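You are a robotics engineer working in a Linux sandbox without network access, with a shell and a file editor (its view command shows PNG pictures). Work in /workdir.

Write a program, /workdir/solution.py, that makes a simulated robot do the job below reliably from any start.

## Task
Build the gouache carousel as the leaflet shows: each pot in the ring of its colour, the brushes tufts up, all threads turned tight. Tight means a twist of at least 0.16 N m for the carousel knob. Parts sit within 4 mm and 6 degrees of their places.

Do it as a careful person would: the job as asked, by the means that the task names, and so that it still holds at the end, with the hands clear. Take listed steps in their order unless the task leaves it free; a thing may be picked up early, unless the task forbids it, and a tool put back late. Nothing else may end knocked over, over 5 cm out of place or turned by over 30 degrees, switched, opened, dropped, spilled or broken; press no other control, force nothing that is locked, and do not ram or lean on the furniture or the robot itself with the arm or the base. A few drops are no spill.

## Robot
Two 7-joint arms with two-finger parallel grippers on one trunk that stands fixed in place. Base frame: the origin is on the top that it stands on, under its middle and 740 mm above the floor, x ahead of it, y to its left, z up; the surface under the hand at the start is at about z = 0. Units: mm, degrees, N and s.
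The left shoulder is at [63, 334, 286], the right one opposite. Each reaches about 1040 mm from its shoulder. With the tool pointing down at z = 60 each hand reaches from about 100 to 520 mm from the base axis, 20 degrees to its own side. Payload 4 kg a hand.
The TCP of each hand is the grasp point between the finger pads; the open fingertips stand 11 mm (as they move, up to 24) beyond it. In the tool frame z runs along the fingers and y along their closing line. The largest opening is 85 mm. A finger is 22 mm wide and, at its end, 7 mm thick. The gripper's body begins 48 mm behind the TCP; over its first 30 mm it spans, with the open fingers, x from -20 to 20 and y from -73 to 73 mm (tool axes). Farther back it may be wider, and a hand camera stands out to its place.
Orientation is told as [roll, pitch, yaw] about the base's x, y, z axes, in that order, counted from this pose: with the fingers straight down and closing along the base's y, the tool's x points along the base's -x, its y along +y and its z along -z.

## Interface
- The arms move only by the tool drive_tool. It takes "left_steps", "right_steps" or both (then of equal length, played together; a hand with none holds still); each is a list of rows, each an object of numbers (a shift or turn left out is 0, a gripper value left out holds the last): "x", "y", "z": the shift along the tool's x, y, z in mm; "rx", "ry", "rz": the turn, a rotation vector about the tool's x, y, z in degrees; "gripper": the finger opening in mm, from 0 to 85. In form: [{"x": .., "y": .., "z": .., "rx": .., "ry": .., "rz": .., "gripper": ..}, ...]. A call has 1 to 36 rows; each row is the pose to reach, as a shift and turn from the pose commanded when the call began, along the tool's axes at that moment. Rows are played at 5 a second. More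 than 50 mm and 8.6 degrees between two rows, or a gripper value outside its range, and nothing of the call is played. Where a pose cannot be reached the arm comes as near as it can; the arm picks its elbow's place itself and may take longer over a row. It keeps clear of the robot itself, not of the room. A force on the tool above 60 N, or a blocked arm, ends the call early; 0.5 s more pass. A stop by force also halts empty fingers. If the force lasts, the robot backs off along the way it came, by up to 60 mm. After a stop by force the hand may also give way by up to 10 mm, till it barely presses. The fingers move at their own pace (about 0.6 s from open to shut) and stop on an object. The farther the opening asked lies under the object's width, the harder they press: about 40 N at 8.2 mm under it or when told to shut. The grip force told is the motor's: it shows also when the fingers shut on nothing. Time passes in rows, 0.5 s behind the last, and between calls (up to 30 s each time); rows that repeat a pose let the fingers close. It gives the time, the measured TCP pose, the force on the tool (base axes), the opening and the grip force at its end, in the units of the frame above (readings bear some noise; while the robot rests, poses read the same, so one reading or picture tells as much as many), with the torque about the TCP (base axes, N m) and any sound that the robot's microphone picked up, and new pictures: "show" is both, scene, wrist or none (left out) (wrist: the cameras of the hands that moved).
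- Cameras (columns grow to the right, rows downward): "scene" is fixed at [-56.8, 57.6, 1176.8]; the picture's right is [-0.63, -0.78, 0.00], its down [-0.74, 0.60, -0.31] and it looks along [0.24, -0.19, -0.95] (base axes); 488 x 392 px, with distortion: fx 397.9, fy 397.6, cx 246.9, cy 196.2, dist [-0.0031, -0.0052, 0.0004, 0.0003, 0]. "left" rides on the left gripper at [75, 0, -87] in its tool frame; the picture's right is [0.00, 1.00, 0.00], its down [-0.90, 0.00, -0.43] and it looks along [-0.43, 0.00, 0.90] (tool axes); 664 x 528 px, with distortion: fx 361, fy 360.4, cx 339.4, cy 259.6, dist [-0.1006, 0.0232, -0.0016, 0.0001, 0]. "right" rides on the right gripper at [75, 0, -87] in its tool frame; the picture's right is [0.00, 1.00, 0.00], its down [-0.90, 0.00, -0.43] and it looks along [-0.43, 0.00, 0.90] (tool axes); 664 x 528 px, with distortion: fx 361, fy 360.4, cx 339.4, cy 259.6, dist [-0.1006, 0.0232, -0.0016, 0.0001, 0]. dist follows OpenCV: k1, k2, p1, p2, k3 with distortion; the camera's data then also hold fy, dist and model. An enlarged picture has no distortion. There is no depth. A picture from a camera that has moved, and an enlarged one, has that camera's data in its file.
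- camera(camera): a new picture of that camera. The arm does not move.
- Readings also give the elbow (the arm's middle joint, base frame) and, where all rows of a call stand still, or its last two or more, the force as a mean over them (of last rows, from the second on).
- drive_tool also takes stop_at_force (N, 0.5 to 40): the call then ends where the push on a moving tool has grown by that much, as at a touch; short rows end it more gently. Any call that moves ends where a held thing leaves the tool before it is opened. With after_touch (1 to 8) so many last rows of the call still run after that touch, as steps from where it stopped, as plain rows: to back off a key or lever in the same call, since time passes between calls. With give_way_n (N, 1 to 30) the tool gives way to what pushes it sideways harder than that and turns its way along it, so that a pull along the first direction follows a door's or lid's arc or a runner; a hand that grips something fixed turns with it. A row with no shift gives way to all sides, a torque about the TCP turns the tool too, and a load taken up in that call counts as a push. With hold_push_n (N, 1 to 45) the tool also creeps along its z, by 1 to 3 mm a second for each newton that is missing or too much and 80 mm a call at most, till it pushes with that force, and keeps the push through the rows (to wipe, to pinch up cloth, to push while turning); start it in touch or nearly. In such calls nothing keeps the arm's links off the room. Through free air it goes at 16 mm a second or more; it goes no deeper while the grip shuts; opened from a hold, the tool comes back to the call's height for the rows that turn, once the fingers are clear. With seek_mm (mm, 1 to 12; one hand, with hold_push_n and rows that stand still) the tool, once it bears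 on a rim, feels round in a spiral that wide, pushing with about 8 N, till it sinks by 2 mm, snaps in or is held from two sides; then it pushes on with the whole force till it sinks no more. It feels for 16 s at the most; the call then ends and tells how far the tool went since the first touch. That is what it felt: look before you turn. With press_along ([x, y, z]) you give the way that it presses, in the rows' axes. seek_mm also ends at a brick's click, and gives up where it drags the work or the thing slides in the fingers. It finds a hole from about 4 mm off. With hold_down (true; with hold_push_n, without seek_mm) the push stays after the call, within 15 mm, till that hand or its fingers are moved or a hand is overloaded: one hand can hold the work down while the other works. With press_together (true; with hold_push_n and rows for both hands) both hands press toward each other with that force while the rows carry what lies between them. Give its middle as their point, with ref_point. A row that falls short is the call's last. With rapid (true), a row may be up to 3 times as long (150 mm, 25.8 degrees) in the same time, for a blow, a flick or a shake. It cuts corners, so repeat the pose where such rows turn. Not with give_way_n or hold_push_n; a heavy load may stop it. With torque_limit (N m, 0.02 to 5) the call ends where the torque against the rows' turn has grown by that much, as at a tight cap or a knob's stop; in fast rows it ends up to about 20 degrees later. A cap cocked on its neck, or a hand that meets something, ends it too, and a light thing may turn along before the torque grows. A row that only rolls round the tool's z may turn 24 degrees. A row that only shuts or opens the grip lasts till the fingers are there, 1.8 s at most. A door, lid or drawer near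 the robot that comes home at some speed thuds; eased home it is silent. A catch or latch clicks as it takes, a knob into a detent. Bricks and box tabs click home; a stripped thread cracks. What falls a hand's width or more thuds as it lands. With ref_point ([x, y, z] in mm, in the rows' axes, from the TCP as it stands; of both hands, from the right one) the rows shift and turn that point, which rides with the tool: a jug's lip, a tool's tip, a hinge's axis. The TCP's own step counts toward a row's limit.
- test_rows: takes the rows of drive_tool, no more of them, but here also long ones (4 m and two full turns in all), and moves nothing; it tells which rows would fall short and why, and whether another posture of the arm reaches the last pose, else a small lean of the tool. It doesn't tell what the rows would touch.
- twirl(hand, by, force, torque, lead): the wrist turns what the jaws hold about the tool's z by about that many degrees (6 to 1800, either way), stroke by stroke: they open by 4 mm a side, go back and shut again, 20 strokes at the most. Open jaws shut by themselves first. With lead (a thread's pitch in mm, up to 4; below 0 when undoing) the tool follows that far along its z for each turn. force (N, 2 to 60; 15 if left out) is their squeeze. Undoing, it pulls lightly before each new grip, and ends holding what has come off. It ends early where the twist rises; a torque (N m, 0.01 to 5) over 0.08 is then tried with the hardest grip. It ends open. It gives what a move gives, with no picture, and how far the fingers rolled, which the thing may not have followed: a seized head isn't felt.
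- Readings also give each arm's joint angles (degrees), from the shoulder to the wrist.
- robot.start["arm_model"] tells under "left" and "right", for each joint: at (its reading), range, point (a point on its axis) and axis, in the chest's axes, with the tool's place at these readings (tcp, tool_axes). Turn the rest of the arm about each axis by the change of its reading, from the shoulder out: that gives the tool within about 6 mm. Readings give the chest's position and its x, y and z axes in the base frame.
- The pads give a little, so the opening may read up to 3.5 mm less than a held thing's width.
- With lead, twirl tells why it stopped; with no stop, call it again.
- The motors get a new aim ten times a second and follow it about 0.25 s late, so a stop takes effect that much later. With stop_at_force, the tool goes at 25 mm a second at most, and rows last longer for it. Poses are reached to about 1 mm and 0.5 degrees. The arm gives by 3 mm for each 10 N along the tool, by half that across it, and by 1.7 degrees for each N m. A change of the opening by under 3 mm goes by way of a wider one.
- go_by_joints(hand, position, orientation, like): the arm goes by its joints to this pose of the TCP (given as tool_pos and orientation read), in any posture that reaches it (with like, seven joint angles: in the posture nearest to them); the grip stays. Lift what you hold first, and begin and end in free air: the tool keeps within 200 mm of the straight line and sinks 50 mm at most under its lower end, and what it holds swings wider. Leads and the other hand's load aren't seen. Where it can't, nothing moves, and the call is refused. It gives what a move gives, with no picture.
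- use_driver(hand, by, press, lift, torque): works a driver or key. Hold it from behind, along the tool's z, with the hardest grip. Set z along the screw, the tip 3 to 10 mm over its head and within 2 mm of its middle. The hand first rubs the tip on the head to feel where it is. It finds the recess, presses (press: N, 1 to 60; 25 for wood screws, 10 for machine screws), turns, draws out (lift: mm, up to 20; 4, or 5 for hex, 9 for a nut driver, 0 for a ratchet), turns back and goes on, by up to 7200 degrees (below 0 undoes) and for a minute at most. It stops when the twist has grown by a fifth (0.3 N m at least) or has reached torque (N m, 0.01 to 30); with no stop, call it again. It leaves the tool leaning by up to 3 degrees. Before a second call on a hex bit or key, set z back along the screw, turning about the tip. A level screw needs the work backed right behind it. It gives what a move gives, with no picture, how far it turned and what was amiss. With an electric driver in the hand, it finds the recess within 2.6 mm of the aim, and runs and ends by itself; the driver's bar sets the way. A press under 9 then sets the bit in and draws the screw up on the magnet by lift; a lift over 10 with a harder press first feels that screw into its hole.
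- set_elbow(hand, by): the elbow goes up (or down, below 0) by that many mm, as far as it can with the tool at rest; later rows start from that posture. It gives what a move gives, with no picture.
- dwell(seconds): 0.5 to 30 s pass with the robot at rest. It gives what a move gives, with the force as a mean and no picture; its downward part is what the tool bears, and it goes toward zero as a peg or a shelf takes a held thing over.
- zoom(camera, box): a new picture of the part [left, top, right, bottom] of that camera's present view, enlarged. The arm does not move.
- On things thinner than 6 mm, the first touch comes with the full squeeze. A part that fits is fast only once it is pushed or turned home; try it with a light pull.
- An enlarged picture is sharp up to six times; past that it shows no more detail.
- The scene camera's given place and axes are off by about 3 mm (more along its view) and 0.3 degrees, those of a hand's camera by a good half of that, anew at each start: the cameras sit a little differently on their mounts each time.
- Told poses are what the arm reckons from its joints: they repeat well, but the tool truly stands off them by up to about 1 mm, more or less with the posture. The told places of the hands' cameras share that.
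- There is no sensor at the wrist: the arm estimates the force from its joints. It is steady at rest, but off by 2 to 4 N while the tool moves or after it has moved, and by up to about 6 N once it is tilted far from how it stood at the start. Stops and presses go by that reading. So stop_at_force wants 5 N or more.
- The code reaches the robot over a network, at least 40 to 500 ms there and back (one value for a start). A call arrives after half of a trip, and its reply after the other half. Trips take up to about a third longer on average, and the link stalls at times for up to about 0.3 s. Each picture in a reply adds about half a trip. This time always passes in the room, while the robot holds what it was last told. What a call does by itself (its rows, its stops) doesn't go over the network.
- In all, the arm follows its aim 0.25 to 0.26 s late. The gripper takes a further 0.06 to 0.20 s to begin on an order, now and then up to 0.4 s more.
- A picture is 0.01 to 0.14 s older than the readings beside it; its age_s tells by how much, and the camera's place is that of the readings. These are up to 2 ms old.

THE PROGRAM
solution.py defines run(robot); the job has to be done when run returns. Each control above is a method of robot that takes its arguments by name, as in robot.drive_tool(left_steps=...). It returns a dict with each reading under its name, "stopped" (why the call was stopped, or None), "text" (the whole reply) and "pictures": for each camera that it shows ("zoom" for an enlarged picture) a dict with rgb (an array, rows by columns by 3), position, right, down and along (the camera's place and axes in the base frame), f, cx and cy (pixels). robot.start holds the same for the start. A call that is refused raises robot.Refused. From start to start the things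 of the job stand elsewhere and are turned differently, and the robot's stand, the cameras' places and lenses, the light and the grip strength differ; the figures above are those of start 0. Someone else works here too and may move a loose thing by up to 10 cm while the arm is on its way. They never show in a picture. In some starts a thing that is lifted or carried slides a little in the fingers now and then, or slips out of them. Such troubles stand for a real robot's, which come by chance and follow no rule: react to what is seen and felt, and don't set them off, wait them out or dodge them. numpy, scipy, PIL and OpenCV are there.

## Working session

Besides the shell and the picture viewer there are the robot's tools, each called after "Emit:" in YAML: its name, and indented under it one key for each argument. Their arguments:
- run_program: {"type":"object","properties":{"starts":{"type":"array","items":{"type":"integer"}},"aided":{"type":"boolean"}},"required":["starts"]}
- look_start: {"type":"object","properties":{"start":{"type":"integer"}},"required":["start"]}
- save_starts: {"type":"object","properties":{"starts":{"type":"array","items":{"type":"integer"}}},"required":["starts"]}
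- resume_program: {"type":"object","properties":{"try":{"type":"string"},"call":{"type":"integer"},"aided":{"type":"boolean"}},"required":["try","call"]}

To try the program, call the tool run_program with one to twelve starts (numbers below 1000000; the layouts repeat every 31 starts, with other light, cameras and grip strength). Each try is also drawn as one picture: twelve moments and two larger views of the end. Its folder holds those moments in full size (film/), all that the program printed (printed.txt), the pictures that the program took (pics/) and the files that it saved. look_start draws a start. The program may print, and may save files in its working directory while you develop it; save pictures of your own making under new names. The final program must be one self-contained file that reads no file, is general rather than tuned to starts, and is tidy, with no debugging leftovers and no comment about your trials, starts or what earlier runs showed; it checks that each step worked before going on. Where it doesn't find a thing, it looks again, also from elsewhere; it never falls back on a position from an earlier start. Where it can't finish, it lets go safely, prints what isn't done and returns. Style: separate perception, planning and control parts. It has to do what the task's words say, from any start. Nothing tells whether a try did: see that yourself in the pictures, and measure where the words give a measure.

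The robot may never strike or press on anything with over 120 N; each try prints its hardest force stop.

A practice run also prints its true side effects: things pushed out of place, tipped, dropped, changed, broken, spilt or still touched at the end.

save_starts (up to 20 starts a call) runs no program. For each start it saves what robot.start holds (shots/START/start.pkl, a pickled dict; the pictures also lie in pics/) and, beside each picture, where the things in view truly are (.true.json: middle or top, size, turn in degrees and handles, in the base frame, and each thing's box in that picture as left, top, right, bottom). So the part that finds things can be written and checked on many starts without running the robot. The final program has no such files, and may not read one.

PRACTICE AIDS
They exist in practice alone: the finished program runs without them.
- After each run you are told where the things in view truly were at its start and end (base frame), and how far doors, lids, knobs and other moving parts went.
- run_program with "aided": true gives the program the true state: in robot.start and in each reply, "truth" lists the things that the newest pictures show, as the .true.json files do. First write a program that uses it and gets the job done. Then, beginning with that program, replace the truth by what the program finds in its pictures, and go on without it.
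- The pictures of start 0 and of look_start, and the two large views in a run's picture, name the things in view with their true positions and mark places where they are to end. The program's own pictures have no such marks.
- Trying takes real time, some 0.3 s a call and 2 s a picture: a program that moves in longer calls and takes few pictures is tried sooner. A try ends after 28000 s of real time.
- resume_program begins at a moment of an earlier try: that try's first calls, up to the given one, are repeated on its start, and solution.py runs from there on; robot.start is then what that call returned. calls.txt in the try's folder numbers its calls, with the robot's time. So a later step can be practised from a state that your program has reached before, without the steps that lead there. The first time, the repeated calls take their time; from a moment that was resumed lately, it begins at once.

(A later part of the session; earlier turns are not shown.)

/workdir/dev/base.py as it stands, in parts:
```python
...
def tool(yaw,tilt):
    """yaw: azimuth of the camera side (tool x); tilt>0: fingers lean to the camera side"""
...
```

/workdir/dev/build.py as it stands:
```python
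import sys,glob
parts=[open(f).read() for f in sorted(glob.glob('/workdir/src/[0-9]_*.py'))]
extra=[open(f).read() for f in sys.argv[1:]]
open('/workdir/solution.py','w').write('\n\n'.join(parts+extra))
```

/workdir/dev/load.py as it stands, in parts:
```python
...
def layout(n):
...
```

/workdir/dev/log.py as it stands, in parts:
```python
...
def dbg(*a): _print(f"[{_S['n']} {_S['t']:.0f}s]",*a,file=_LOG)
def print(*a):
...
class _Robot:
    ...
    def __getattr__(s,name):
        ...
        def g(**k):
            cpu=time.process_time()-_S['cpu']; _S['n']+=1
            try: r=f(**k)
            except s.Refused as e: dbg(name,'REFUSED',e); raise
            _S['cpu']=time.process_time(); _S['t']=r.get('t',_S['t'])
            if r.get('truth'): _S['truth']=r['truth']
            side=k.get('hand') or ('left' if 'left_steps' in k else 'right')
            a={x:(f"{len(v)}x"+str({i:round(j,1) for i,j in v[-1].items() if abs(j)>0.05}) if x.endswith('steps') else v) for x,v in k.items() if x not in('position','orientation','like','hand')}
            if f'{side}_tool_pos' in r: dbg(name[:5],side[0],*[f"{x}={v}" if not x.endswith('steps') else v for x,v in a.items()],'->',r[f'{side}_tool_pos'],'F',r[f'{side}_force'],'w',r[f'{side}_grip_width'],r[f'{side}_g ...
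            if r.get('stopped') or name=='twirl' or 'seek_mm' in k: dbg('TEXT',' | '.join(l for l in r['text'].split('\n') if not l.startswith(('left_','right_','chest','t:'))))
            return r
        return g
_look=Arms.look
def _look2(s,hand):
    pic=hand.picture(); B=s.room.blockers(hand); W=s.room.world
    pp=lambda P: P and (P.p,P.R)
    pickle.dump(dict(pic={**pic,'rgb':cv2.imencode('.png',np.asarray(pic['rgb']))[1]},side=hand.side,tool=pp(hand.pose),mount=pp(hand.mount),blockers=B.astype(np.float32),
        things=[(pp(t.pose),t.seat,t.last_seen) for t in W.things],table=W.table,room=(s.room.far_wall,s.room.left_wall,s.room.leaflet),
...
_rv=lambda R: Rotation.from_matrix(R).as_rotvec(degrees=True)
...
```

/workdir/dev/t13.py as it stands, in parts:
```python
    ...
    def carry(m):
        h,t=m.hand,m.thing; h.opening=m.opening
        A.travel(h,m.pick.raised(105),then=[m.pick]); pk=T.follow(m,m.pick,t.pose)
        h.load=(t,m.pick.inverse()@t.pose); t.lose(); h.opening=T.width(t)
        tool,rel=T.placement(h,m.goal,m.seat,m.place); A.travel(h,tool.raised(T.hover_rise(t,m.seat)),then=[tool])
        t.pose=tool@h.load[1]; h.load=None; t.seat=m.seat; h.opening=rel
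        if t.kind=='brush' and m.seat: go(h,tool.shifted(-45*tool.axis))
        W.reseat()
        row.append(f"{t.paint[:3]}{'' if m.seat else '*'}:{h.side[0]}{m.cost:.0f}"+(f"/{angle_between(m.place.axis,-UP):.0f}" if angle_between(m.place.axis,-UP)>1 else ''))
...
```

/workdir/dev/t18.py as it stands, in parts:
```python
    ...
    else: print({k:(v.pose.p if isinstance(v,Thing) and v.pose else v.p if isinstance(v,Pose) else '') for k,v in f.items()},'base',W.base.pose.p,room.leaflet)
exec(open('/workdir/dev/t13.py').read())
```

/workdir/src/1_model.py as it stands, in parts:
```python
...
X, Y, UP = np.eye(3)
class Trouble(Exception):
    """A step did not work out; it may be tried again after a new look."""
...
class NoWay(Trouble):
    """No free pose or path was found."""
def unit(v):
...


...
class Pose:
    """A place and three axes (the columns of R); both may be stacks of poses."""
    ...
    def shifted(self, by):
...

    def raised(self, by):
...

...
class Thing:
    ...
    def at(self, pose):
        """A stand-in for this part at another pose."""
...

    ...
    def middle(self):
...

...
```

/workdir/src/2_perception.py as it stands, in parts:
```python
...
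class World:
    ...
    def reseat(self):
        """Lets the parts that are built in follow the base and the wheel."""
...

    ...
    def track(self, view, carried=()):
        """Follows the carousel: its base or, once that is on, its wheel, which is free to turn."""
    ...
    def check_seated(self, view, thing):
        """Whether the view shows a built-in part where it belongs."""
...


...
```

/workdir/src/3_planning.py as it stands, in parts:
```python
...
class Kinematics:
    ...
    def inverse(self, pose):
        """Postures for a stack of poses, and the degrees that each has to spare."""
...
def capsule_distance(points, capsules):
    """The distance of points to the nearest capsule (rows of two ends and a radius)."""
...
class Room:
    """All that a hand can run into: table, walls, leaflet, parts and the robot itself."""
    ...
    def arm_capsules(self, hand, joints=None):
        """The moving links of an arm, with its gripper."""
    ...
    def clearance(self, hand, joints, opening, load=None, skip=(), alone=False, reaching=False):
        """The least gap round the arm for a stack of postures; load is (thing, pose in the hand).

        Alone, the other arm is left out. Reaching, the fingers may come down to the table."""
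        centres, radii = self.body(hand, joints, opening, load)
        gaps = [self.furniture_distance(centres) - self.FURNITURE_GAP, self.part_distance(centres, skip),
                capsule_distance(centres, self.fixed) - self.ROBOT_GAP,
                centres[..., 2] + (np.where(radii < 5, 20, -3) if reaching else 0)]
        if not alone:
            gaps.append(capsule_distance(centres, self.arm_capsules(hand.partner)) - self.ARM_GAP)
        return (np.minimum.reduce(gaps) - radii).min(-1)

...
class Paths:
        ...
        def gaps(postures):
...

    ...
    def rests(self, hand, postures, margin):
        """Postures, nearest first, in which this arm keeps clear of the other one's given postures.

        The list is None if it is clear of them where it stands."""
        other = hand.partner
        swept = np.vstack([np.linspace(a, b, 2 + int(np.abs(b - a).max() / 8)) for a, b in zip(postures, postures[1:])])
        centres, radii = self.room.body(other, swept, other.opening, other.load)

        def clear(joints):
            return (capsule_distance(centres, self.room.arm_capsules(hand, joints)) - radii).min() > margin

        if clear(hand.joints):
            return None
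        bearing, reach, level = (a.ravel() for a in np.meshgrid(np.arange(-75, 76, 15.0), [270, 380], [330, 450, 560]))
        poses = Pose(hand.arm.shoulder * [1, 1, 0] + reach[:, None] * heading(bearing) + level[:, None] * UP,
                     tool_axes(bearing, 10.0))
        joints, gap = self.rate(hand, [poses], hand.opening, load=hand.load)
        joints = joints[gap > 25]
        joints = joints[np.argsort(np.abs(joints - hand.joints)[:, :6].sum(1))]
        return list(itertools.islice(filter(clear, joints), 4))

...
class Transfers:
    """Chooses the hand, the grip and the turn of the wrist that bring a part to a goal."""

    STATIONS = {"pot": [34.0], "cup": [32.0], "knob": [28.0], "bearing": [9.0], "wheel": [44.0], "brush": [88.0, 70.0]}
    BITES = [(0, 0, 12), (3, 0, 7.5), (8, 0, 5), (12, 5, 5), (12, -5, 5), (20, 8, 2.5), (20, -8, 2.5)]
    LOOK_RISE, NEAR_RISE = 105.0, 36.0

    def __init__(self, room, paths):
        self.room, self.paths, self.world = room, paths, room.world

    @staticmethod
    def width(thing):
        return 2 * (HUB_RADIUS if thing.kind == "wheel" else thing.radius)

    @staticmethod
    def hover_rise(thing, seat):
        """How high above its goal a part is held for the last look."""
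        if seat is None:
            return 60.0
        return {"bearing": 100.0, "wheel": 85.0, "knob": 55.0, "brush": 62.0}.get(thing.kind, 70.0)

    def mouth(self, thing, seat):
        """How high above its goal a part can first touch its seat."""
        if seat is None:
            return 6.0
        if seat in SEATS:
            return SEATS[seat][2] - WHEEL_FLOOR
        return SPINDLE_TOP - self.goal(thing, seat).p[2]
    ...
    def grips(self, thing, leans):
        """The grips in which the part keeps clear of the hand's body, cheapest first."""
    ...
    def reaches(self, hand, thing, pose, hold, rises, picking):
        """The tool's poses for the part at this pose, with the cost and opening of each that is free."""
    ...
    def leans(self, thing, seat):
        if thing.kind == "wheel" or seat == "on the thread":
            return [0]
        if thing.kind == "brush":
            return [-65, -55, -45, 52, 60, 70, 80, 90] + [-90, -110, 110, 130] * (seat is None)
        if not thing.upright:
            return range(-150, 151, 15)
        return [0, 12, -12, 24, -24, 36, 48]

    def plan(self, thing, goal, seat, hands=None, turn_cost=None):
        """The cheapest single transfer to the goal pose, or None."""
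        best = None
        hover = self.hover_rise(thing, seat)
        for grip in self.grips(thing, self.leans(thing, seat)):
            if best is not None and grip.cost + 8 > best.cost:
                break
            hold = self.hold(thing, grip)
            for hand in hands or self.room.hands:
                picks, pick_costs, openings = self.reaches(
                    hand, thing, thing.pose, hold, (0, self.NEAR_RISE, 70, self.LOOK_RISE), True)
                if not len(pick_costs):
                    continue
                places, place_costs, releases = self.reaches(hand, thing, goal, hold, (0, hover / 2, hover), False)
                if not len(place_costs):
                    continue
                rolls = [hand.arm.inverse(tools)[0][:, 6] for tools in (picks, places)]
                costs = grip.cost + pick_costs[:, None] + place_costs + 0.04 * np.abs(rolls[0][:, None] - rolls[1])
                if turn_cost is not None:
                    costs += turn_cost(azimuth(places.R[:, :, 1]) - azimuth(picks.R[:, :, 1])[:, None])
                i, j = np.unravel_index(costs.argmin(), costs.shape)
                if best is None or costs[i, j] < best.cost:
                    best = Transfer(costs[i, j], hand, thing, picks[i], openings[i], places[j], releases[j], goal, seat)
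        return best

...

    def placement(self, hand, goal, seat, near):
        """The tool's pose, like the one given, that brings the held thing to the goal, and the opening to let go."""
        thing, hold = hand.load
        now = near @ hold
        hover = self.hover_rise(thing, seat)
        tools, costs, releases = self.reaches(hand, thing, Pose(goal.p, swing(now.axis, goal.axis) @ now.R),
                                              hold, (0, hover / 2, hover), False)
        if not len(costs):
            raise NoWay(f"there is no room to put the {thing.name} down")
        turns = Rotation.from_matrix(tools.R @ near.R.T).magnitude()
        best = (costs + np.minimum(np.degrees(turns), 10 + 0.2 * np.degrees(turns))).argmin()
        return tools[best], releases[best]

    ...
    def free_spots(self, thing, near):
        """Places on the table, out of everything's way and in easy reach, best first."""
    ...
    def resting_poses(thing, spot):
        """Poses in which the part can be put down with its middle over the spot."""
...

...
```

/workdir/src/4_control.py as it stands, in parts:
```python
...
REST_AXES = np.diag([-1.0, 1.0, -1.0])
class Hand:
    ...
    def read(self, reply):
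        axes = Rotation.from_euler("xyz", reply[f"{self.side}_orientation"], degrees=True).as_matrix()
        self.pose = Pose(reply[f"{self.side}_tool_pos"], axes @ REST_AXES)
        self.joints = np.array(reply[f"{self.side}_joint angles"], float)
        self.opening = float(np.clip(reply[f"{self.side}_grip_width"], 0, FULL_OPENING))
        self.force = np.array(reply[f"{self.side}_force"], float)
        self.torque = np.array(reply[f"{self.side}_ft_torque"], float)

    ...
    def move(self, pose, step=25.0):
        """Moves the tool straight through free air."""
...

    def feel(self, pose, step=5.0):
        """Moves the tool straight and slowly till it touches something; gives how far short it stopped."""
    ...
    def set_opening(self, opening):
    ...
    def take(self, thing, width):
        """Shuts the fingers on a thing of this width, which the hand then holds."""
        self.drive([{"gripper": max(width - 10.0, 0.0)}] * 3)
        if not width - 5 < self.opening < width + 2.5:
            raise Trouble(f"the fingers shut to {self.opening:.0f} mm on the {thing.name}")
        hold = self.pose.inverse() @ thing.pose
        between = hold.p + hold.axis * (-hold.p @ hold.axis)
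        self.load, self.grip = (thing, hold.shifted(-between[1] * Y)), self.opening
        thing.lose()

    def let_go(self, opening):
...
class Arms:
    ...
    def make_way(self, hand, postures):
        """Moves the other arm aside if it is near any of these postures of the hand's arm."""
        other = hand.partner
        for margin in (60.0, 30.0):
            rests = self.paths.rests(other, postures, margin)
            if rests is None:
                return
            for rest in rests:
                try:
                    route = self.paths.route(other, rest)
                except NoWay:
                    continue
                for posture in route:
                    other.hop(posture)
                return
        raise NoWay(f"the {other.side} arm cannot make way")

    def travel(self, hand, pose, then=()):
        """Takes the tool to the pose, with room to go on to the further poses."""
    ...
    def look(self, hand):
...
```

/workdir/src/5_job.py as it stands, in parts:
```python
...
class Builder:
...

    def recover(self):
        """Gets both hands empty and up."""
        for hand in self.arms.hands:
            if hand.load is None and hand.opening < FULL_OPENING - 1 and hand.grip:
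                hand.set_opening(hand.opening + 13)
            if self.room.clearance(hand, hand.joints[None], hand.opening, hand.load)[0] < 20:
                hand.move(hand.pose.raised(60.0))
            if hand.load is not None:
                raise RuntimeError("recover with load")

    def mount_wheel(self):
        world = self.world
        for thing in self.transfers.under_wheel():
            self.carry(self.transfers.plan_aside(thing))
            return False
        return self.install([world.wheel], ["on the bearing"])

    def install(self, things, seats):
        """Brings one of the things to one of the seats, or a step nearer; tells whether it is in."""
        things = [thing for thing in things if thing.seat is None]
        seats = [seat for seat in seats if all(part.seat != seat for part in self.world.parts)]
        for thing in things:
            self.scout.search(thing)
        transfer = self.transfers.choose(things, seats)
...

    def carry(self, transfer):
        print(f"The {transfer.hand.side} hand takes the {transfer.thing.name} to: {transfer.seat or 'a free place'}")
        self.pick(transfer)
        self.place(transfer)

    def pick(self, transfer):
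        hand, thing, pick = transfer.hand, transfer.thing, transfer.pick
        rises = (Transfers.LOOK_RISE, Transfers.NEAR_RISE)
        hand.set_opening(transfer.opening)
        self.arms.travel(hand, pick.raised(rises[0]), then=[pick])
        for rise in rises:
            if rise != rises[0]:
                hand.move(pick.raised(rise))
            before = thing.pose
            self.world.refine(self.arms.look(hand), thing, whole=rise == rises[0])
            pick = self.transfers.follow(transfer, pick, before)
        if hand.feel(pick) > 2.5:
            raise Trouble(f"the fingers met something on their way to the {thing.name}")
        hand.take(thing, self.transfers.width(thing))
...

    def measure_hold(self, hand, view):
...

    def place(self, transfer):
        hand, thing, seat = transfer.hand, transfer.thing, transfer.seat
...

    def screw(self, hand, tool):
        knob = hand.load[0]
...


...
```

```bash
cd /workdir && python3 - <<'EOF'
p='/workdir/src/3_planning.py'; s=open(p).read()
s=s.replace("return [0, 12, -12, 24, -24, 36, 48]","return [0, 12, -12, 24, -24, 36, -36, 48, -48]")
s=s.replace('''        if not alone:
            gaps.append(capsule_distance(centres, self.arm_capsules(hand.partner)) - self.ARM_GAP)
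''','''        shoulder = hand.partner.arm.shoulder
        other = [(*shoulder, *(shoulder + 170 * UP), 60)] if alone else self.arm_capsules(hand.partner)
        gaps.append(capsule_distance(centres, other) - self.ARM_GAP)
''')
s=s.replace("Alone, the other arm is left out. Reaching,","Alone, the other arm is taken to make way. Reaching,")
s=s.replace("np.meshgrid(np.arange(-75, 76, 15.0), [270, 380], [330, 450, 560])","np.meshgrid(np.arange(-75, 76, 15.0), [270, 380, 520], [330, 450, 560])")
s=s.replace('''        self.room, self.paths, self.world = room, paths, room.world

''','''        self.room, self.paths, self.world = room, paths, room.world
        self.failed = []

''')
s=s.replace('''                if turn_cost is not None:
                    costs +=''','''                for old in self.failed:
                    if old.hand is hand and np.linalg.norm(old.pick.p - thing.middle) < 100:
                        alike = Rotation.from_matrix(picks.R @ old.pick.R.T).magnitude() < 0.6
                        costs += (12 + 25 * alike)[:, None]
                if turn_cost is not None:
                    costs +=''')
s=s.replace('''    def placement(self''','''    @staticmethod
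    def expected_hold(thing, tool):
        """The part's pose in the hand once the fingers have shut on it and drawn it to their middle."""
        hold = tool.inverse() @ thing.pose
        if thing.kind != "wheel":
            across = unit(np.cross(Y, hold.axis))
            hold = Pose(hold.p, np.column_stack([across, Y, np.cross(across, Y)]))
        return Pose(hold.p * [1, 0, 1], hold.R)

    def placement(self''')
open(p,'w').write(s)
p='/workdir/src/4_control.py'; s=open(p).read()
s=s.replace("for margin in (60.0, 30.0):","for margin in (60.0, 30.0, Room.ARM_GAP):")
s=s.replace('''        hold = self.pose.inverse() @ thing.pose
        between = hold.p + hold.axis * (-hold.p @ hold.axis)
        self.load, self.grip = (thing, hold.shifted(-between[1] * Y)), self.opening
''','''        self.load, self.grip = (thing, Transfers.expected_hold(thing, self.pose)), self.opening
''')
open(p,'w').write(s)
s=open('dev/t13.py').read()
s=s.replace("h.load=(t,m.pick.inverse()@t.pose)","h.load=(t,T.expected_hold(t,m.pick))")
open('dev/t13.py','w').write(s)
s=open('dev/log.py').read()
s=s.replace("            if f'{side}_tool_pos' in r: dbg(","""            err=''
            if f'{side}_tool_pos' in r:
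                M=Pose(r[f'{side}_tool_pos'],Rotation.from_euler('xyz',r[f'{side}_orientation'],degrees=True).as_matrix()@REST_AXES); C=_S.get(side)
                if name=='go_by_joints': C=Pose(k['position'],Rotation.from_euler('xyz',k['orientation'],degrees=True).as_matrix()@REST_AXES)
                elif name=='drive_tool' and C and not r['stopped'] and 'hold_push_n' not in k:
                    w=k[f'{side}_steps'][-1]; C=C@Pose([w.get(c,0) for c in 'xyz'],Rotation.from_rotvec([w.get('r'+c,0) for c in 'xyz'],degrees=True).as_matrix())
                else: C=M
                _S[side]=C; err=f"e{(M.p-C.p).round(1)}{_rv(M.R@C.R.T).round(1)}"
            if f'{side}_tool_pos' in r: dbg(""").replace("'F',r[","err,'F',r[")
open('dev/log.py','w').write(s)
EOF
cat > dev/t20.py <<'EOF'
exec(open('/workdir/dev/load.py').read())
W,room,P,T,L,R=layout(12)
for t in W.things: t.pose=None
room.leaflet=None; t=getattr(W,sys.argv[1]); t=t[0] if isinstance(t,list) else t
G=T.grips(t.at(Pose([0,0,0])),T.leans(t.at(Pose([0,0,0])),None))
for x in range(200,-70,-25):
    row=''
    for y in range(100,-560,-25):
        t.pose=Pose([x,y,0]); c=' .'
        if np.hypot(x-63,y+334)<65+t.radius or np.hypot(x,y)<60+t.radius: row+='  #'; continue
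        for g in G:
            if any(len(T.reaches(h,t,t.pose,T.hold(t,g),(0,36,70,105),True)[1]) for h in (R,L)): c=g.lean; break
        row+=f'{c:>3}'
    print(f'{x:4}',row,flush=True)
EOF
(OMP_NUM_THREADS=1 timeout 500 python3 dev/t18.py 3 10 18 21 26 29 > /tmp/a.txt 2>&1 &  OMP_NUM_THREADS=1 timeout 250 python3 dev/t20.py bearing > /tmp/b.txt 2>&1;  OMP_NUM_THREADS=1 timeout 250 python3 dev/t20.py pots >> /tmp/b.txt 2>&1; wait); cat /tmp/a.txt /tmp/b.txt | cut -c1-330
```

```text
{'self': '', 'hand': '', 'goal': '', 'alone': '', 'routes': '', 'route': '', 'legs': '', 'free': '', 'gaps': '', 'goal_gap': '', 'lifted': '', 'start': '', 'start_gap': ''} base [ 283.68 -163.47    0.  ] (np.float64(485.0), np.float64(-517.5), np.float64(-62.5))
3 bea:l23 tur*:l5 cob*:l3 umb*:l1 gre*:r10/12 whe:l11 yaw-0 kno:r4 cup:r11 cup:r15/12 sca:r24/24 ora:r9 gol:r17/12 lem:r8 tur:l10 cob:l6 vio:r24/24 ros:r46/36 whi:l32/24 bla:l13 umb:l5 gre:r26/24 bru:r43/80 bru:r58/65 FAIL NoWay('no free path') {'hops': 84} 18 s
10 bea:l24/12 cup*:r4 cob*:l2 umb*:l3 whe:l14 yaw-0 kno:l3 cup:l5 cup:l12 sca:l8 ora:r9 gol:l8 lem:l7 tur:r7 cob:r7 vio:r34/36 ros:l16 whi:r16/12 bla:l9 umb:l6 gre:r10 bru:l48/65 bru:l51/65 bru:r86/90 {'hops': 93} 14 s
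18 bea:l26/12 cup*:l2 bla*:r6 bru*:l51/10 whe:l9 yaw-0 kno:l4 cup:l5 cup:r10 sca:r6 ora:r7 gol:r9 lem:l9 tur:r6 cob:r6 vio:l16/12 ros:r11 whi:r6 bla:r9 umb:l9 gre:r10 bru:r45/80 bru:l52/80 bru:l63/55 {'hops': 95} 10 s
21 bea:r28 cup*:l4 ora*:r4 whi*:r5 bla*:r2 whe:l8 yaw0 kno:l4 cup:l5 cup:r7 sca:r6 ora:r5 gol:r9 lem:l17 tur:l6 cob:r13 vio:r13 ros:r10 whi:r6 bla:r8 umb:r8 gre:r9 bru:l42/52 bru:l49/60 bru:l50/65 {'hops': 91} 12 s
26 bea:r35/12 kno*:r4 cup*:r3 lem*:r1 vio*:l2 whe:l5 yaw0 kno:l3 cup:l5 cup:r7 sca:r6 ora:r7 gol:r8 lem:r9 tur:r9 cob:r7 vio:l8 ros:l11 whi:r7 bla:r7 umb:r7 gre:l11 bru:l36/60 bru:l34/60 bru:l31/60 {'hops': 85} 11 s
29 bea:l23 gol*:l3 ros*:l1 whe:l21 yaw0 kno:l7 cup:l6 cup:r12 sca:l7 ora:r7 gol:l9 lem:l9 tur:r7 cob:l6 vio:l5 ros:l10 whi:l16/12 bla:r10 umb:r6 gre:r7 bru:l33/60 bru:l33/60 bru:l40/60 {'hops': 83} 10 s
 200   0  0  0  0  0  0  0  0  0  0  0  0  0  0  0  0  0  0  0-12-12-12-24-12-12-12-12
 175   0  0  0  0  0  0  0  0  0  0  0  0  0  0  0  0-12-12-12-12-12-12-24-24-12-12-12
 150   0  0  0  0  0  0  0  0  0  0  0  0  0  0  0-12-24  #  #-12-24-24-24-24-12-12-12
 125   0  0  0-12-12-12  0  0  0  0  0  0  0  0-12  #  #  #  #  #  #-36-24-24-24-12-12
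 100   0  0-12-24-24-24-12  0  0  0  0  0  0-12  #  #  #  #  #  #  #-36-36-24-24-12-12
  75   0-12-24  #  #  #-24-12  0  0  0  0  0-12  #  #  #  #  #  #  #  #-36-24-24-12-12
  50   0-12  #  #  #  #  #-12  0  0  0  0  0-12  #  #  #  #  #  #  #  #-36-24-24-12-12
  25   0  #  #  #  #  #  #  #  0  0  0  0  0-12-24  #  #  #  #  #  #-36-36-24-24-12-12
   0   0  #  #  #  #  #  #  #  0  0  0  0  0  0-12  #  #  #  #  #  #-36-24-24-24-12-12
 -25   0  #  #  #  #  #  #  #  0  0  0  0  0  0-12-12  .  #  #-36-36-36-24-24-12-12-12
 -50 -12-12  #  #  #  #  #-12-12-12  0  0  0  0  0  0-12-48-36-36-36-24-24-24-12-12-12
 200   0  0  0  0  0  0  0  0  0  0  0  0  0  0  0  0  0  0  0-12-12 12-12-12-12-12-12
 175   0  0  0  0  0  0  0  0  0  0  0  0  0  0  0  0-12-12-12-12-12-12-24-12-12-12-12
 150   0  0  0  0  0  0  0  0  0  0  0  0  0  0-12-12-24-24-24-24-24-24-24-24-12-12-12
 125   0  0  0  0  0  0  0  0  0  0  0  0  0-12-12-24  #  #  #  #-36-36-24-24-24-12-12
 100   0  0-12-12-12-12-12  0  0  0  0  0  0-12-24  #  #  #  #  #  #-36-24-24-24-12-12
  75   0  0-12  .  #  .-12  0  0  0  0  0  0-12-24  #  #  #  #  #  #-36-36-24-24-12-12
  50   0  0  #  #  #  #  #  0  0  0  0  0  0-12-24  #  #  #  #  #  #-36-36-24-24-12-12
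  25   0  0  #  #  #  #  #  0  0  0  0  0  0-12-24  #  #  #  #  #  #-36-24-24-24-12-12
   0   0  #  #  #  #  #  #  #  0  0  0  0  0-12-12-24  #  #  #  #-36-36-24-24-24-12-12
 -25   0-12  #  #  #  #  #-12  0  0  0  0  0  0-12-12-24-48-48-36-36-24-24-24-12-12-12
 -50 -12-12  #  #  #  #  #-12-12-12  0  0  0  0  0  0-12-12-36-36-36-24-24-24-12-12-12
```

```bash
cd /workdir && python3 - <<'EOF'
p='/workdir/src/5_job.py'; s=open(p).read()
a=s.index('    def recover(self):'); b=s.index('    def mount_wheel')
s=s[:a]+'''    def recover(self):
        """Gets both hands empty and up."""
        for hand in self.arms.hands:
            if hand.load is None and hand.squeezing:
                hand.set_opening(hand.opening + 13)
            for _ in range(3):
                if self.room.clearance(hand, hand.joints[None], hand.opening, hand.load)[0] < 20:
                    hand.move(hand.pose.raised(35.0))
            if hand.load is not None:
                self.put_down(hand)

    def put_down(self, hand):
        """Puts the held thing on a free place of the table."""
        thing = hand.load[0]
        for spot in self.transfers.free_spots(thing, thing.last_seen)[:14]:
            for rest in self.transfers.resting_poses(hand.carried, spot):
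                try:
                    return self.place(hand, rest, None, hand.pose)
                except NoWay:
                    continue
        raise NoWay(f"there is no place to put the {thing.name} down")

'''+s[b:]
a=s.index('    def carry(self'); b=s.index('    def pick(self')
s=s[:a]+'''    def carry(self, transfer):
        print(f"The {transfer.hand.side} hand takes the {transfer.thing.name} to: {transfer.seat or 'a free place'}")
        self.transfers.failed.append(transfer)
        self.pick(transfer)
        self.place(transfer.hand, transfer.goal, transfer.seat, transfer.place)
        self.transfers.failed.clear()

'''+s[b:]
a=s.index('    def place(self'); b=s.index('    def screw(self')
s=s[:a]+'''    def place(self, hand, goal, seat, tool):
        thing = hand.load[0]
        hover, mouth = Transfers.hover_rise(thing, seat), self.transfers.mouth(thing, seat)
        tool, release = self.transfers.placement(hand, goal, seat, tool)
        self.arms.travel(hand, tool.raised(hover), then=[tool])
        for attempt in range(3):
            for rise in (mouth + 12, mouth + 3):
                view = self.arms.look(hand)
                self.measure_hold(hand, view)
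                if seat is not None:
                    if thing.kind != "wheel":
                        self.world.track(view, [hand.carried])
                    goal = self.transfers.goal(thing, seat)
                tool, release = self.transfers.placement(hand, goal, seat, tool)
                hand.move(tool.raised(rise), step=15.0)
            short = hand.feel(tool, step=2.0)
            if thing.kind == "knob" and seat is not None:
                return self.screw(hand, tool)
            if short < 2.5:
                break
            print(f"Trouble: the {thing.name} stopped {short:.1f} mm short of its place")
            hand.move(tool.raised(mouth + 15), step=10.0)
        else:
            raise Trouble(f"the {thing.name} does not go into its place")
        hand.let_go(release)
        thing.seat = seat
        if thing.kind != "wheel":
            thing.pose = goal
        self.world.reseat()
        if thing.kind == "brush" and seat is not None:
            hand.move(hand.pose.shifted(-45 * hand.pose.axis), step=15.0)
        else:
            hand.move(hand.pose.raised(hover), step=15.0)
        if seat is not None:
            view = self.arms.look(hand)
            self.world.track(view)
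            self.world.check_seated(view, thing)

'''+s[b:]
open(p,'w').write(s)
p='/workdir/src/4_control.py'; s=open(p).read()
s=s.replace('''        self.force = np.array(''','''        self.squeezing = reply[f"{self.side}_grip_force"] > 5
        self.force = np.array(''')
open(p,'w').write(s)
EOF
python3 dev/build.py dev/log.py
```

```text
(no output)
```

Emit:
run_program:
  starts: [4,12,1,7]
  aided: true

```text
start 4: the program ran to its end; ended at 1040 s after 467 calls; force stops 0; side effects: none; picture: runs/012_start4/film.png
truly, at the start (base frame, mm): bearing ring middle [194.0, 252.0, 5.0], turned 129.0 degrees; paint wheel middle [535.0, 564.0, 25.0], turned -103.0 degrees; small lemon gouache pot middle [329.0, -37.0, 20.0], turned 85.0 degrees; small gold gouache pot middle [484.0, -128.0, 20.0], turned 17.0 degrees; small orange gouache pot middle [468.0, 9.0, 20.0], turned 10.0 degrees; small scarlet gouache pot middle [379.0, 27.0, 20.0], turned 30.0 degrees; small rose gouache pot middle [94.0, -87.0, 20.0], turned 172.0 degrees; small violet gouache pot middle [175.0, -200.0, 20.0], turned -24.0 degrees; small cobalt gouache pot middle [384.0, -137.0, 20.0], turned -140.0 degrees; small turquoise gouache pot middle [155.0, -296.0, 20.0], turned 27.0 degrees; small green gouache pot middle [160.0, 89.0, 20.0], turned 177.0 degrees; small umber gouache pot middle [247.0, -44.0, 20.0], turned -80.0 degrees; small black gouache pot middle [469.0, 85.0, 20.0], turned -99.0 degrees; small white gouache pot middle [261.0, -132.0, 20.0], turned -96.0 degrees; rinsing cup middle [472.0, 272.0, 20.0], turned 159.0 degrees; rinsing cup middle [384.0, -278.0, 20.0], turned 150.0 degrees
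truly, at the end (base frame, mm): paint wheel middle [334.0, 185.0, 49.0], turned -1.0 degrees; small lemon gouache pot middle [335.0, 291.0, 50.0], turned 116.0 degrees; small gold gouache pot middle [389.0, 277.0, 50.0], turned 68.0 degrees; small orange gouache pot middle [427.0, 238.0, 50.0], turned 29.0 degrees; small scarlet gouache pot middle [441.0, 183.0, 50.0], turned 69.0 degrees; small rose gouache pot middle [427.0, 131.0, 50.0], turned -79.0 degrees; small violet gouache pot middle [387.0, 92.0, 50.0], turned 16.0 degrees; small cobalt gouache pot middle [333.0, 79.0, 50.0], turned -131.0 degrees; small turquoise gouache pot middle [281.0, 94.0, 50.0], turned 16.0 degrees; small green gouache pot middle [243.0, 134.0, 50.0], turned 167.0 degrees; small umber gouache pot middle [228.0, 187.0, 50.0], turned -69.0 degrees; small black gouache pot middle [243.0, 240.0, 50.0], turned -10.0 degrees; small white gouache pot middle [282.0, 278.0, 50.0], turned -66.0 degrees; rinsing cup middle [292.0, 155.0, 50.0], turned 147.0 degrees; rinsing cup middle [377.0, 154.0, 50.0], turned 179.0 degrees; gouache brush middle [297.0, 230.0, 119.0], turned -82.0 degrees
ft_force: [-1.2, 0.6, -1.6]
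left_mean force: [-1.16, 0.41, -1.31]
left_ft_torque: [-0.04, -0.21, -0.12]
left_grip_width: 47.3
left_grip_force: 0.1
left_joint angles: [-4.5, 2.4, 11.3, 100.8, -0.8, 66.8, 0.9]
left_elbow: [78.0, 337.2, 706.0]
right_tool_pos: [335.6, 184.7, 119.4]
right_orientation: [0.7, -0.4, 60.1]
right_force: [-0.6, -1.4, -0.3]
right_mean force: [-0.48, -1.29, -0.26]
right_ft_torque: [0.17, 0.03, 0.11]
right_grip_width: 56.3
right_grip_force: 0.2
right_joint angles: [77.2, 48.7, 31.7, 72.7, -26.5, 65.4, -163.4]
right_elbow: [136.1, -21.1, 561.0]
chest position: [-0.0, 0.2, 285.7]
chest axes: [[1.0, 0.0, 0.0], [0.0, 1.0, 0.0], [0.0, 0.0, 1.0]]
fingers rolled: 900.0
strokes: 6
[108] t: 362.2
left_tool_pos: [427.4, 427.5, 329.5]
left_orientation: [0.1, 10.1, -165.0]
left_force: [-1.7, -1.4, -1.7]
left_mean force: [-1.64, -1.24, -1.62]
left_ft_torque: [0.1, -0.34, -0.04]
left_grip_width: 47.3
left_grip_force: 0.1
left_joint angles: [-4.5, 2.4, 11.3, 100.8, -0.8, 66.8, 0.9]
left_elbow: [78.0, 337.2, 706.0]
right_tool_pos: [335.1, 185.1, 119.1]
right_orientation: [-0.1, -0.4, 60.0]
right_force: [0.3, 0.6, 0.7]
right_mean force: [0.36, 0.0, 0.54]
right_ft_torque: [-0.07, 0.01, 0.13]
right_grip_width: 55.7
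right_grip_force: 0.0
right_joint angles: [77.6, 48.6, 31.3, 72.7, -25.4, 65.0, -164.5]
right_elbow: [135.1, -21.1, 561.1]
chest position: [-0.0, 0.2, 285.7]
chest axes: [[1.0, 0.0, 0.0], [0.0, 1.0, 0.0], [0.0, 0.0, 1.0]]
fingers rolled: 720.0
strokes: 5
[109] t: 416.1
left_tool_pos: [427.3, 427.5, 329.5]
left_orientation: [0.1, 10.1, -165.0]
left_force: [-0.2, -0.9, 0.3]
left_mean force: [-0.2, -0.9, 0.19]
left_ft_torque: [0.1, 0.02, 0.04]
left_grip_width: 47.3
left_grip_force: 0.1
left_joint angles: [-4.5, 2.4, 11.3, 100.8, -0.8, 66.8, 0.9]
left_elbow: [78.0, 337.2, 706.0]
right_tool_pos: [335.3, 184.3, 117.1]
right_orientation: [-1.0, 0.5, 125.3]
right_force: [0.8, -0.4, -0.2]
right_mean force: [0.67, -0.26, -0.18]
right_ft_torque: [0.04, 0.13, 0.13]
right_grip_width: 56.3
right_grip_force: 0.0
right_joint angles: [70.3, 46.5, 15.7, 72.9, -11.9, 61.5, -108.4]
right_elbow: [169.0, -42.9, 573.9]
chest position: [-0.0, 0.2, 285.7]
chest axes: [[1.0, 0.0, 0.0], [0.0, 1.0, 0.0], [0.0, 0.0, 1.0]]
fingers rolled: 502.0
strokes: 5
stopped: the twist at the wrist rose to the torque asked for
[433] Trouble: the brush is not where it was
[440] Trouble: the brush is not where it was
[445] Trouble: the brush is not where it was
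calls 467 t 1039.7 cpu 54

start 12: the program ran to its end; ended at 1197 s after 432 calls; force stops 0; side effects: none; picture: runs/012_start12/film.png
truly, at the start (base frame, mm): bearing ring middle [192.0, 143.0, 5.0], turned 16.0 degrees; paint wheel middle [451.0, 264.0, 25.0], turned 174.0 degrees; small lemon gouache pot middle [464.0, -444.0, 20.0], turned -73.0 degrees; small gold gouache pot middle [131.0, -264.0, 20.0], turned -168.0 degrees; small orange gouache pot middle [479.0, -72.0, 20.0], turned -145.0 degrees; small scarlet gouache pot middle [23.0, -228.0, 20.0], turned -121.0 degrees; small rose gouache pot middle [72.0, -112.0, 20.0], turned 77.0 degrees; small violet gouache pot middle [316.0, -191.0, 20.0], turned -120.0 degrees; small cobalt gouache pot middle [349.0, -399.0, 20.0], turned 116.0 degrees; small turquoise gouache pot middle [461.0, -194.0, 20.0], turned 146.0 degrees; small green gouache pot middle [238.0, -271.0, 20.0], turned 144.0 degrees; small umber gouache pot middle [148.0, -180.0, 20.0], turned -180.0 degrees; small black gouache pot middle [152.0, -61.0, 20.0], turned -50.0 degrees; small white gouache pot middle [247.0, -369.0, 20.0], turned 49.0 degrees; rinsing cup middle [313.0, -289.0, 20.0], turned 58.0 degrees; rinsing cup middle [485.0, -363.0, 20.0], turned 73.0 degrees
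truly, at the end (base frame, mm): paint wheel middle [335.0, -15.0, 49.0], turned 7.0 degrees; small lemon gouache pot middle [322.0, 90.0, 50.0], turned 5.0 degrees; small gold gouache pot middle [376.0, 82.0, 50.0], turned 147.0 degrees; small scarlet gouache pot middle [441.0, -1.0, 50.0], turned 39.0 degrees; small rose gouache pot middle [433.0, -57.0, 50.0], turned 97.0 degrees; small violet gouache pot middle [399.0, -100.0, 50.0], turned -120.0 degrees; small cobalt gouache pot middle [349.0, -120.0, 50.0], turned 166.0 degrees; small turquoise gouache pot middle [295.0, -112.0, 50.0], turned 167.0 degrees; small green gouache pot middle [238.0, -271.0, 20.0], turned 144.0 degrees; small umber gouache pot middle [148.0, -180.0, 20.0], turned -180.0 degrees; small black gouache pot middle [152.0, -61.0, 20.0], turned -50.0 degrees; small white gouache pot middle [307.0, -277.0, 17.0], turned 170.0 degrees; rinsing cup middle [382.0, -40.0, 50.0], turned 78.0 degrees; rinsing cup middle [297.0, -50.0, 50.0], turned 163.0 degrees; gouache brush middle [185.0, 333.0, 16.0], turned 4.0 degrees; carousel knob middle [335.0, -15.0, 92.0], turned 137.0 degrees
.0, 1.0, 10.4]
right_force: [0.2, -1.8, -2.8]
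right_mean force: [0.3, -1.16, -2.19]
right_ft_torque: [0.3, -0.1, 0.12]
right_grip_width: 55.2
right_grip_force: 0.1
right_joint angles: [90.3, 43.2, 66.2, 107.4, -44.4, 62.1, -175.5]
right_elbow: [67.9, -37.9, 589.0]
chest position: [-0.1, -0.0, 285.7]
chest axes: [[1.0, 0.0, 0.0], [0.0, 1.0, 0.0], [0.0, 0.0, 1.0]]
fingers rolled: 940.0
strokes: 6
[107] t: 408.6
left_tool_pos: [426.7, 231.0, 329.9]
left_orientation: [0.2, 9.8, 164.8]
left_force: [-1.1, 1.9, 0.9]
left_mean force: [-1.21, 1.88, 0.21]
left_ft_torque: [-0.2, -0.18, 0.13]
left_grip_width: 46.8
left_grip_force: 0.1
left_joint angles: [17.9, 2.8, 3.4, 100.3, -0.5, 67.1, 0.8]
left_elbow: [81.0, 329.1, 705.9]
right_tool_pos: [334.8, -15.4, 121.5]
right_orientation: [-1.1, 1.2, 10.8]
right_force: [0.0, 0.2, -2.8]
right_mean force: [-0.43, 0.21, -1.99]
right_ft_torque: [0.0, -0.1, 0.11]
right_grip_width: 55.2
right_grip_force: 0.1
right_joint angles: [89.9, 43.1, 65.5, 107.5, -44.2, 61.8, -175.2]
right_elbow: [69.9, -38.0, 589.1]
chest position: [-0.1, -0.0, 285.7]
chest axes: [[1.0, 0.0, 0.0], [0.0, 1.0, 0.0], [0.0, 0.0, 1.0]]
fingers rolled: 720.0
strokes: 5
[108] t: 464.6
left_tool_pos: [426.7, 231.0, 329.9]
left_orientation: [0.2, 9.8, 164.8]
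left_force: [-1.1, 1.4, 2.3]
left_mean force: [-1.17, 1.24, 2.22]
left_ft_torque: [-0.02, -0.08, 0.06]
left_grip_width: 46.8
left_grip_force: 0.1
left_joint angles: [17.9, 2.8, 3.4, 100.3, -0.5, 67.1, 0.8]
left_elbow: [81.0, 329.1, 705.9]
right_tool_pos: [335.2, -13.9, 122.9]
right_orientation: [2.0, 0.5, 116.3]
right_force: [1.0, -0.4, -1.4]
right_mean force: [0.88, -0.16, -1.68]
right_ft_torque: [0.15, 0.0, 0.01]
right_grip_width: 55.2
right_grip_force: 0.1
right_joint angles: [70.5, 31.5, 31.7, 106.2, -21.0, 50.4, -92.1]
right_elbow: [140.0, -121.9, 643.1]
chest position: [-0.1, -0.0, 285.7]
chest axes: [[1.0, 0.0, 0.0], [0.0, 1.0, 0.0], [0.0, 0.0, 1.0]]
fingers rolled: 476.0
strokes: 5
stopped: the twist at the wrist rose to the torque asked for
[322] Trouble: the white pot slipped out of the fingers
[336] Trouble: the white pot has moved
[342] Trouble: the fingers shut to 26 mm on the white pot
[349] Trouble: the white pot is not where it was
[353] Trouble: the white pot is not where it was
[369] Trouble: the white pot is not where it was
[383] Trouble: the white pot is not where it was
[432] Trouble: the white pot is not where it was
[432] Not done: a step failed again and again
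calls 432 t 1196.1 cpu 67

start 1: the program ran to its end; ended at 1132 s after 452 calls; force stops 0; side effects: none; picture: runs/012_start1/film.png
truly, at the start (base frame, mm): bearing ring middle [119.0, -125.0, 5.0], turned 27.0 degrees; paint wheel middle [506.0, 201.0, 25.0], turned 101.0 degrees; small lemon gouache pot middle [326.0, -353.0, 20.0], turned 109.0 degrees; small gold gouache pot middle [262.0, -332.0, 20.0], turned 107.0 degrees; small orange gouache pot middle [472.0, -154.0, 20.0], turned -11.0 degrees; small scarlet gouache pot middle [339.0, -548.0, 20.0], turned 51.0 degrees; small rose gouache pot middle [329.0, -233.0, 20.0], turned -151.0 degrees; small violet gouache pot middle [126.0, -485.0, 20.0], turned -4.0 degrees; small cobalt gouache pot middle [201.0, -513.0, 20.0], turned -94.0 degrees; small turquoise gouache pot middle [315.0, -459.0, 20.0], turned -4.0 degrees; small green gouache pot middle [159.0, -409.0, 20.0], turned -107.0 degrees; small umber gouache pot middle [166.0, -229.0, 20.0], turned 135.0 degrees; small black gouache pot middle [452.0, -211.0, 20.0], turned -180.0 degrees; small white gouache pot middle [255.0, -263.0, 20.0], turned -48.0 degrees; rinsing cup middle [493.0, -16.0, 20.0], turned -78.0 degrees; rinsing cup middle [497.0, -449.0, 20.0], turned -5.0 degrees
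truly, at the end (base frame, mm): paint wheel middle [336.0, -115.0, 49.0], turned 1.0 degrees; small lemon gouache pot middle [333.0, -10.0, 50.0], turned 130.0 degrees; small gold gouache pot middle [386.0, -22.0, 50.0], turned 129.0 degrees; small orange gouache pot middle [426.0, -60.0, 50.0], turned 9.0 degrees; small scarlet gouache pot middle [442.0, -112.0, 50.0], turned 123.0 degrees; small rose gouache pot middle [429.0, -166.0, 50.0], turned -150.0 degrees; small violet gouache pot middle [391.0, -205.0, 50.0], turned 76.0 degrees; small cobalt gouache pot middle [339.0, -220.0, 50.0], turned -23.0 degrees; small turquoise gouache pot middle [285.0, -207.0, 50.0], turned 58.0 degrees; small green gouache pot middle [246.0, -170.0, 50.0], turned 3.0 degrees; small umber gouache pot middle [230.0, -118.0, 50.0], turned 134.0 degrees; small black gouache pot middle [243.0, -65.0, 50.0], turned 141.0 degrees; small white gouache pot middle [280.0, -24.0, 50.0], turned 2.0 degrees; rinsing cup middle [293.0, -145.0, 50.0], turned -77.0 degrees; rinsing cup middle [379.0, -143.0, 50.0], turned 26.0 degrees; gouache brush middle [143.0, 85.0, 16.0], turned -10.0 degrees

right_orientation: [-0.1, 10.0, 149.9]
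right_force: [1.7, 0.4, 1.4]
right_mean force: [1.97, 0.64, 1.38]
right_ft_torque: [0.11, 0.27, -0.1]
right_grip_width: 40.7
right_grip_force: 0.2
right_joint angles: [-29.1, -12.6, 0.7, 114.0, 0.1, 68.6, -0.3]
right_elbow: [-22.9, -290.1, 696.0]
chest position: [-0.1, -0.0, 285.9]
chest axes: [[1.0, 0.0, 0.0], [0.0, 1.0, 0.0], [0.0, 0.0, 1.0]]
fingers rolled: 910.0
strokes: 6
[136] t: 421.3
left_tool_pos: [335.1, -115.3, 117.4]
left_orientation: [-0.1, 2.2, -79.7]
left_force: [-0.5, -1.6, -0.3]
left_mean force: [-0.26, -1.47, -0.28]
left_ft_torque: [0.3, -0.12, 0.1]
left_grip_width: 55.6
left_grip_force: 0.0
left_joint angles: [29.9, 54.6, -57.5, 82.1, 46.7, 71.3, 166.7]
left_elbow: [359.2, 167.9, 534.0]
right_tool_pos: [294.6, -463.9, 329.7]
right_orientation: [-0.1, 10.0, 149.9]
right_force: [-0.5, -0.8, -0.1]
right_mean force: [-0.32, -1.09, -0.37]
right_ft_torque: [0.1, -0.09, -0.12]
right_grip_width: 40.7
right_grip_force: 0.0
right_joint angles: [-29.1, -12.6, 0.8, 114.0, 0.1, 68.6, -0.3]
right_elbow: [-22.9, -290.1, 696.0]
chest position: [-0.1, -0.0, 285.9]
chest axes: [[1.0, 0.0, 0.0], [0.0, 1.0, 0.0], [0.0, 0.0, 1.0]]
fingers rolled: 730.0
strokes: 5
[137] t: 476.2
left_tool_pos: [334.9, -115.6, 115.9]
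left_orientation: [1.9, 0.3, 2.6]
left_force: [0.3, -1.4, -0.3]
left_mean force: [0.23, -1.57, -0.18]
left_ft_torque: [0.34, 0.1, 0.14]
left_grip_width: 55.6
left_grip_force: 0.0
left_joint angles: [37.3, 47.3, -39.0, 82.9, 31.7, 63.1, 94.7]
left_elbow: [308.1, 150.2, 573.9]
right_tool_pos: [294.6, -463.8, 329.7]
right_orientation: [-0.1, 10.0, 149.9]
right_force: [1.0, 0.6, 0.4]
right_mean force: [1.36, 0.57, 0.6]
right_ft_torque: [0.06, 0.08, -0.03]
right_grip_width: 40.7
right_grip_force: 0.1
right_joint angles: [-29.0, -12.6, 0.8, 114.0, 0.1, 68.6, -0.3]
right_elbow: [-22.9, -290.1, 696.0]
chest position: [-0.1, -0.0, 285.9]
chest axes: [[1.0, 0.0, 0.0], [0.0, 1.0, 0.0], [0.0, 0.0, 1.0]]
fingers rolled: 502.0
strokes: 5
stopped: the twist at the wrist rose to the torque asked for
[417] Trouble: the brush is not where it was
[423] Trouble: the brush is not where it was
[427] Trouble: the brush is not where it was
[434] Trouble: the brush is not where it was
[438] Trouble: the brush is not where it was
[443] Trouble: the brush is not where it was
[448] Trouble: the brush is not where it was
[452] Trouble: the brush is not where it was
[452] Not done: a step failed again and again
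calls 452 t 1131.8 cpu 96

start 7: the program ran to its end; ended at 1496 s after 634 calls; force stops 0; side effects: none; picture: runs/012_start7/film.png
truly, at the start (base frame, mm): bearing ring middle [149.0, 244.0, 5.0], turned -60.0 degrees; paint wheel middle [514.0, 427.0, 25.0], turned -144.0 degrees; small lemon gouache pot middle [399.0, -133.0, 20.0], turned 77.0 degrees; small gold gouache pot middle [137.0, -216.0, 20.0], turned 107.0 degrees; small orange gouache pot middle [278.0, -116.0, 20.0], turned -77.0 degrees; small scarlet gouache pot middle [222.0, 159.0, 20.0], turned -179.0 degrees; small rose gouache pot middle [447.0, -80.0, 20.0], turned -177.0 degrees; small violet gouache pot middle [175.0, -88.0, 20.0], turned -85.0 degrees; small cobalt gouache pot middle [200.0, 82.0, 20.0], turned -8.0 degrees; small turquoise gouache pot middle [227.0, -364.0, 20.0], turned -110.0 degrees; small green gouache pot middle [354.0, -222.0, 20.0], turned 131.0 degrees; small umber gouache pot middle [444.0, 12.0, 20.0], turned -98.0 degrees; small black gouache pot middle [70.0, -203.0, 20.0], turned 112.0 degrees; small white gouache pot middle [322.0, -25.0, 20.0], turned 172.0 degrees; rinsing cup middle [260.0, -229.0, 20.0], turned -7.0 degrees; rinsing cup middle [502.0, -335.0, 20.0], turned 25.0 degrees
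truly, at the end (base frame, mm): paint wheel middle [335.0, 85.0, 49.0], turned 0.0 degrees; small lemon gouache pot middle [335.0, 191.0, 50.0], turned 87.0 degrees; small gold gouache pot middle [389.0, 177.0, 50.0], turned 117.0 degrees; small orange gouache pot middle [428.0, 139.0, 50.0], turned -37.0 degrees; small scarlet gouache pot middle [442.0, 86.0, 50.0], turned 160.0 degrees; small rose gouache pot middle [447.0, -80.0, 20.0], turned -177.0 degrees; small violet gouache pot middle [175.0, -88.0, 20.0], turned -85.0 degrees; small cobalt gouache pot middle [160.0, 2.0, 20.0], turned -31.0 degrees; small turquoise gouache pot middle [351.0, -185.0, 16.0], turned -101.0 degrees; small green gouache pot middle [360.0, -229.0, 20.0], turned 129.0 degrees; small umber gouache pot middle [335.0, -150.0, 20.0], turned -118.0 degrees; small black gouache pot middle [70.0, -203.0, 20.0], turned 112.0 degrees; small white gouache pot middle [210.0, -150.0, 20.0], turned 163.0 degrees; rinsing cup middle [378.0, 56.0, 50.0], turned 23.0 degrees; rinsing cup middle [293.0, 56.0, 50.0], turned 84.0 degrees; gouache brush middle [184.0, 390.0, 16.0], turned -1.0 degrees
on: [-0.9, 0.8, 30.3]
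right_force: [-0.4, 1.2, -2.3]
right_mean force: [-0.09, 0.86, -2.49]
right_ft_torque: [-0.25, 0.18, 0.16]
right_grip_width: 55.1
right_grip_force: 0.1
right_joint angles: [86.1, 44.9, 50.8, 91.3, -37.0, 63.2, -175.5]
right_elbow: [87.9, -31.0, 580.0]
chest position: [0.1, -0.1, 285.9]
chest axes: [[1.0, 0.0, 0.0], [0.0, 1.0, 0.0], [0.0, 0.0, 1.0]]
fingers rolled: 930.0
strokes: 6
[179] t: 472.7
left_tool_pos: [439.9, 328.6, 330.4]
left_orientation: [0.2, 9.8, -180.0]
left_force: [-1.2, -1.0, -0.4]
left_mean force: [-1.07, -1.01, -0.35]
left_ft_torque: [0.22, -0.2, 0.03]
left_grip_width: 47.5
left_grip_force: 0.0
left_joint angles: [9.0, 2.6, 9.7, 100.4, -0.8, 67.2, 0.9]
left_elbow: [81.1, 332.1, 706.0]
right_tool_pos: [335.1, 85.8, 120.9]
right_orientation: [-0.8, 0.9, 30.2]
right_force: [-0.4, 2.3, -2.0]
right_mean force: [-0.32, 1.92, -1.88]
right_ft_torque: [-0.45, 0.04, -0.09]
right_grip_width: 55.1
right_grip_force: 0.1
right_joint angles: [85.8, 44.9, 50.3, 91.3, -36.8, 63.0, -175.6]
right_elbow: [90.0, -31.1, 581.0]
chest position: [0.1, -0.1, 285.9]
chest axes: [[1.0, 0.0, 0.0], [0.0, 1.0, 0.0], [0.0, 0.0, 1.0]]
fingers rolled: 720.0
strokes: 5
[180] t: 527.4
left_tool_pos: [439.9, 328.5, 330.4]
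left_orientation: [0.2, 9.8, -180.0]
left_force: [-0.5, 0.4, -0.7]
left_mean force: [-0.45, 0.88, -0.83]
left_ft_torque: [-0.32, 0.0, 0.11]
left_grip_width: 47.5
left_grip_force: 0.1
left_joint angles: [9.0, 2.6, 9.7, 100.4, -0.8, 67.2, 0.9]
left_elbow: [81.1, 332.1, 706.0]
right_tool_pos: [335.4, 85.3, 120.6]
right_orientation: [1.3, 0.4, 124.5]
right_force: [-0.7, 0.7, -2.0]
right_mean force: [-0.93, 0.86, -2.15]
right_ft_torque: [-0.09, 0.0, 0.06]
right_grip_width: 55.1
right_grip_force: 0.1
right_joint angles: [70.6, 38.5, 23.3, 90.5, -17.3, 56.0, -97.2]
right_elbow: [153.1, -83.0, 613.1]
chest position: [0.1, -0.1, 285.9]
chest axes: [[1.0, 0.0, 0.0], [0.0, 1.0, 0.0], [0.0, 0.0, 1.0]]
fingers rolled: 502.0
strokes: 5
stopped: the twist at the wrist rose to the torque asked for
[317] Trouble: the turquoise pot slipped out of the fingers
[359] Trouble: the turquoise pot was not found
[406] Trouble: the turquoise pot was not found
[451] Trouble: the turquoise pot was not found
[496] Trouble: the turquoise pot was not found
[549] Trouble: the turquoise pot was not found
[590] Trouble: the turquoise pot was not found
[634] Trouble: the turquoise pot was not found
[634] Not done: a step failed again and again
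calls 634 t 1496.4 cpu 73
```

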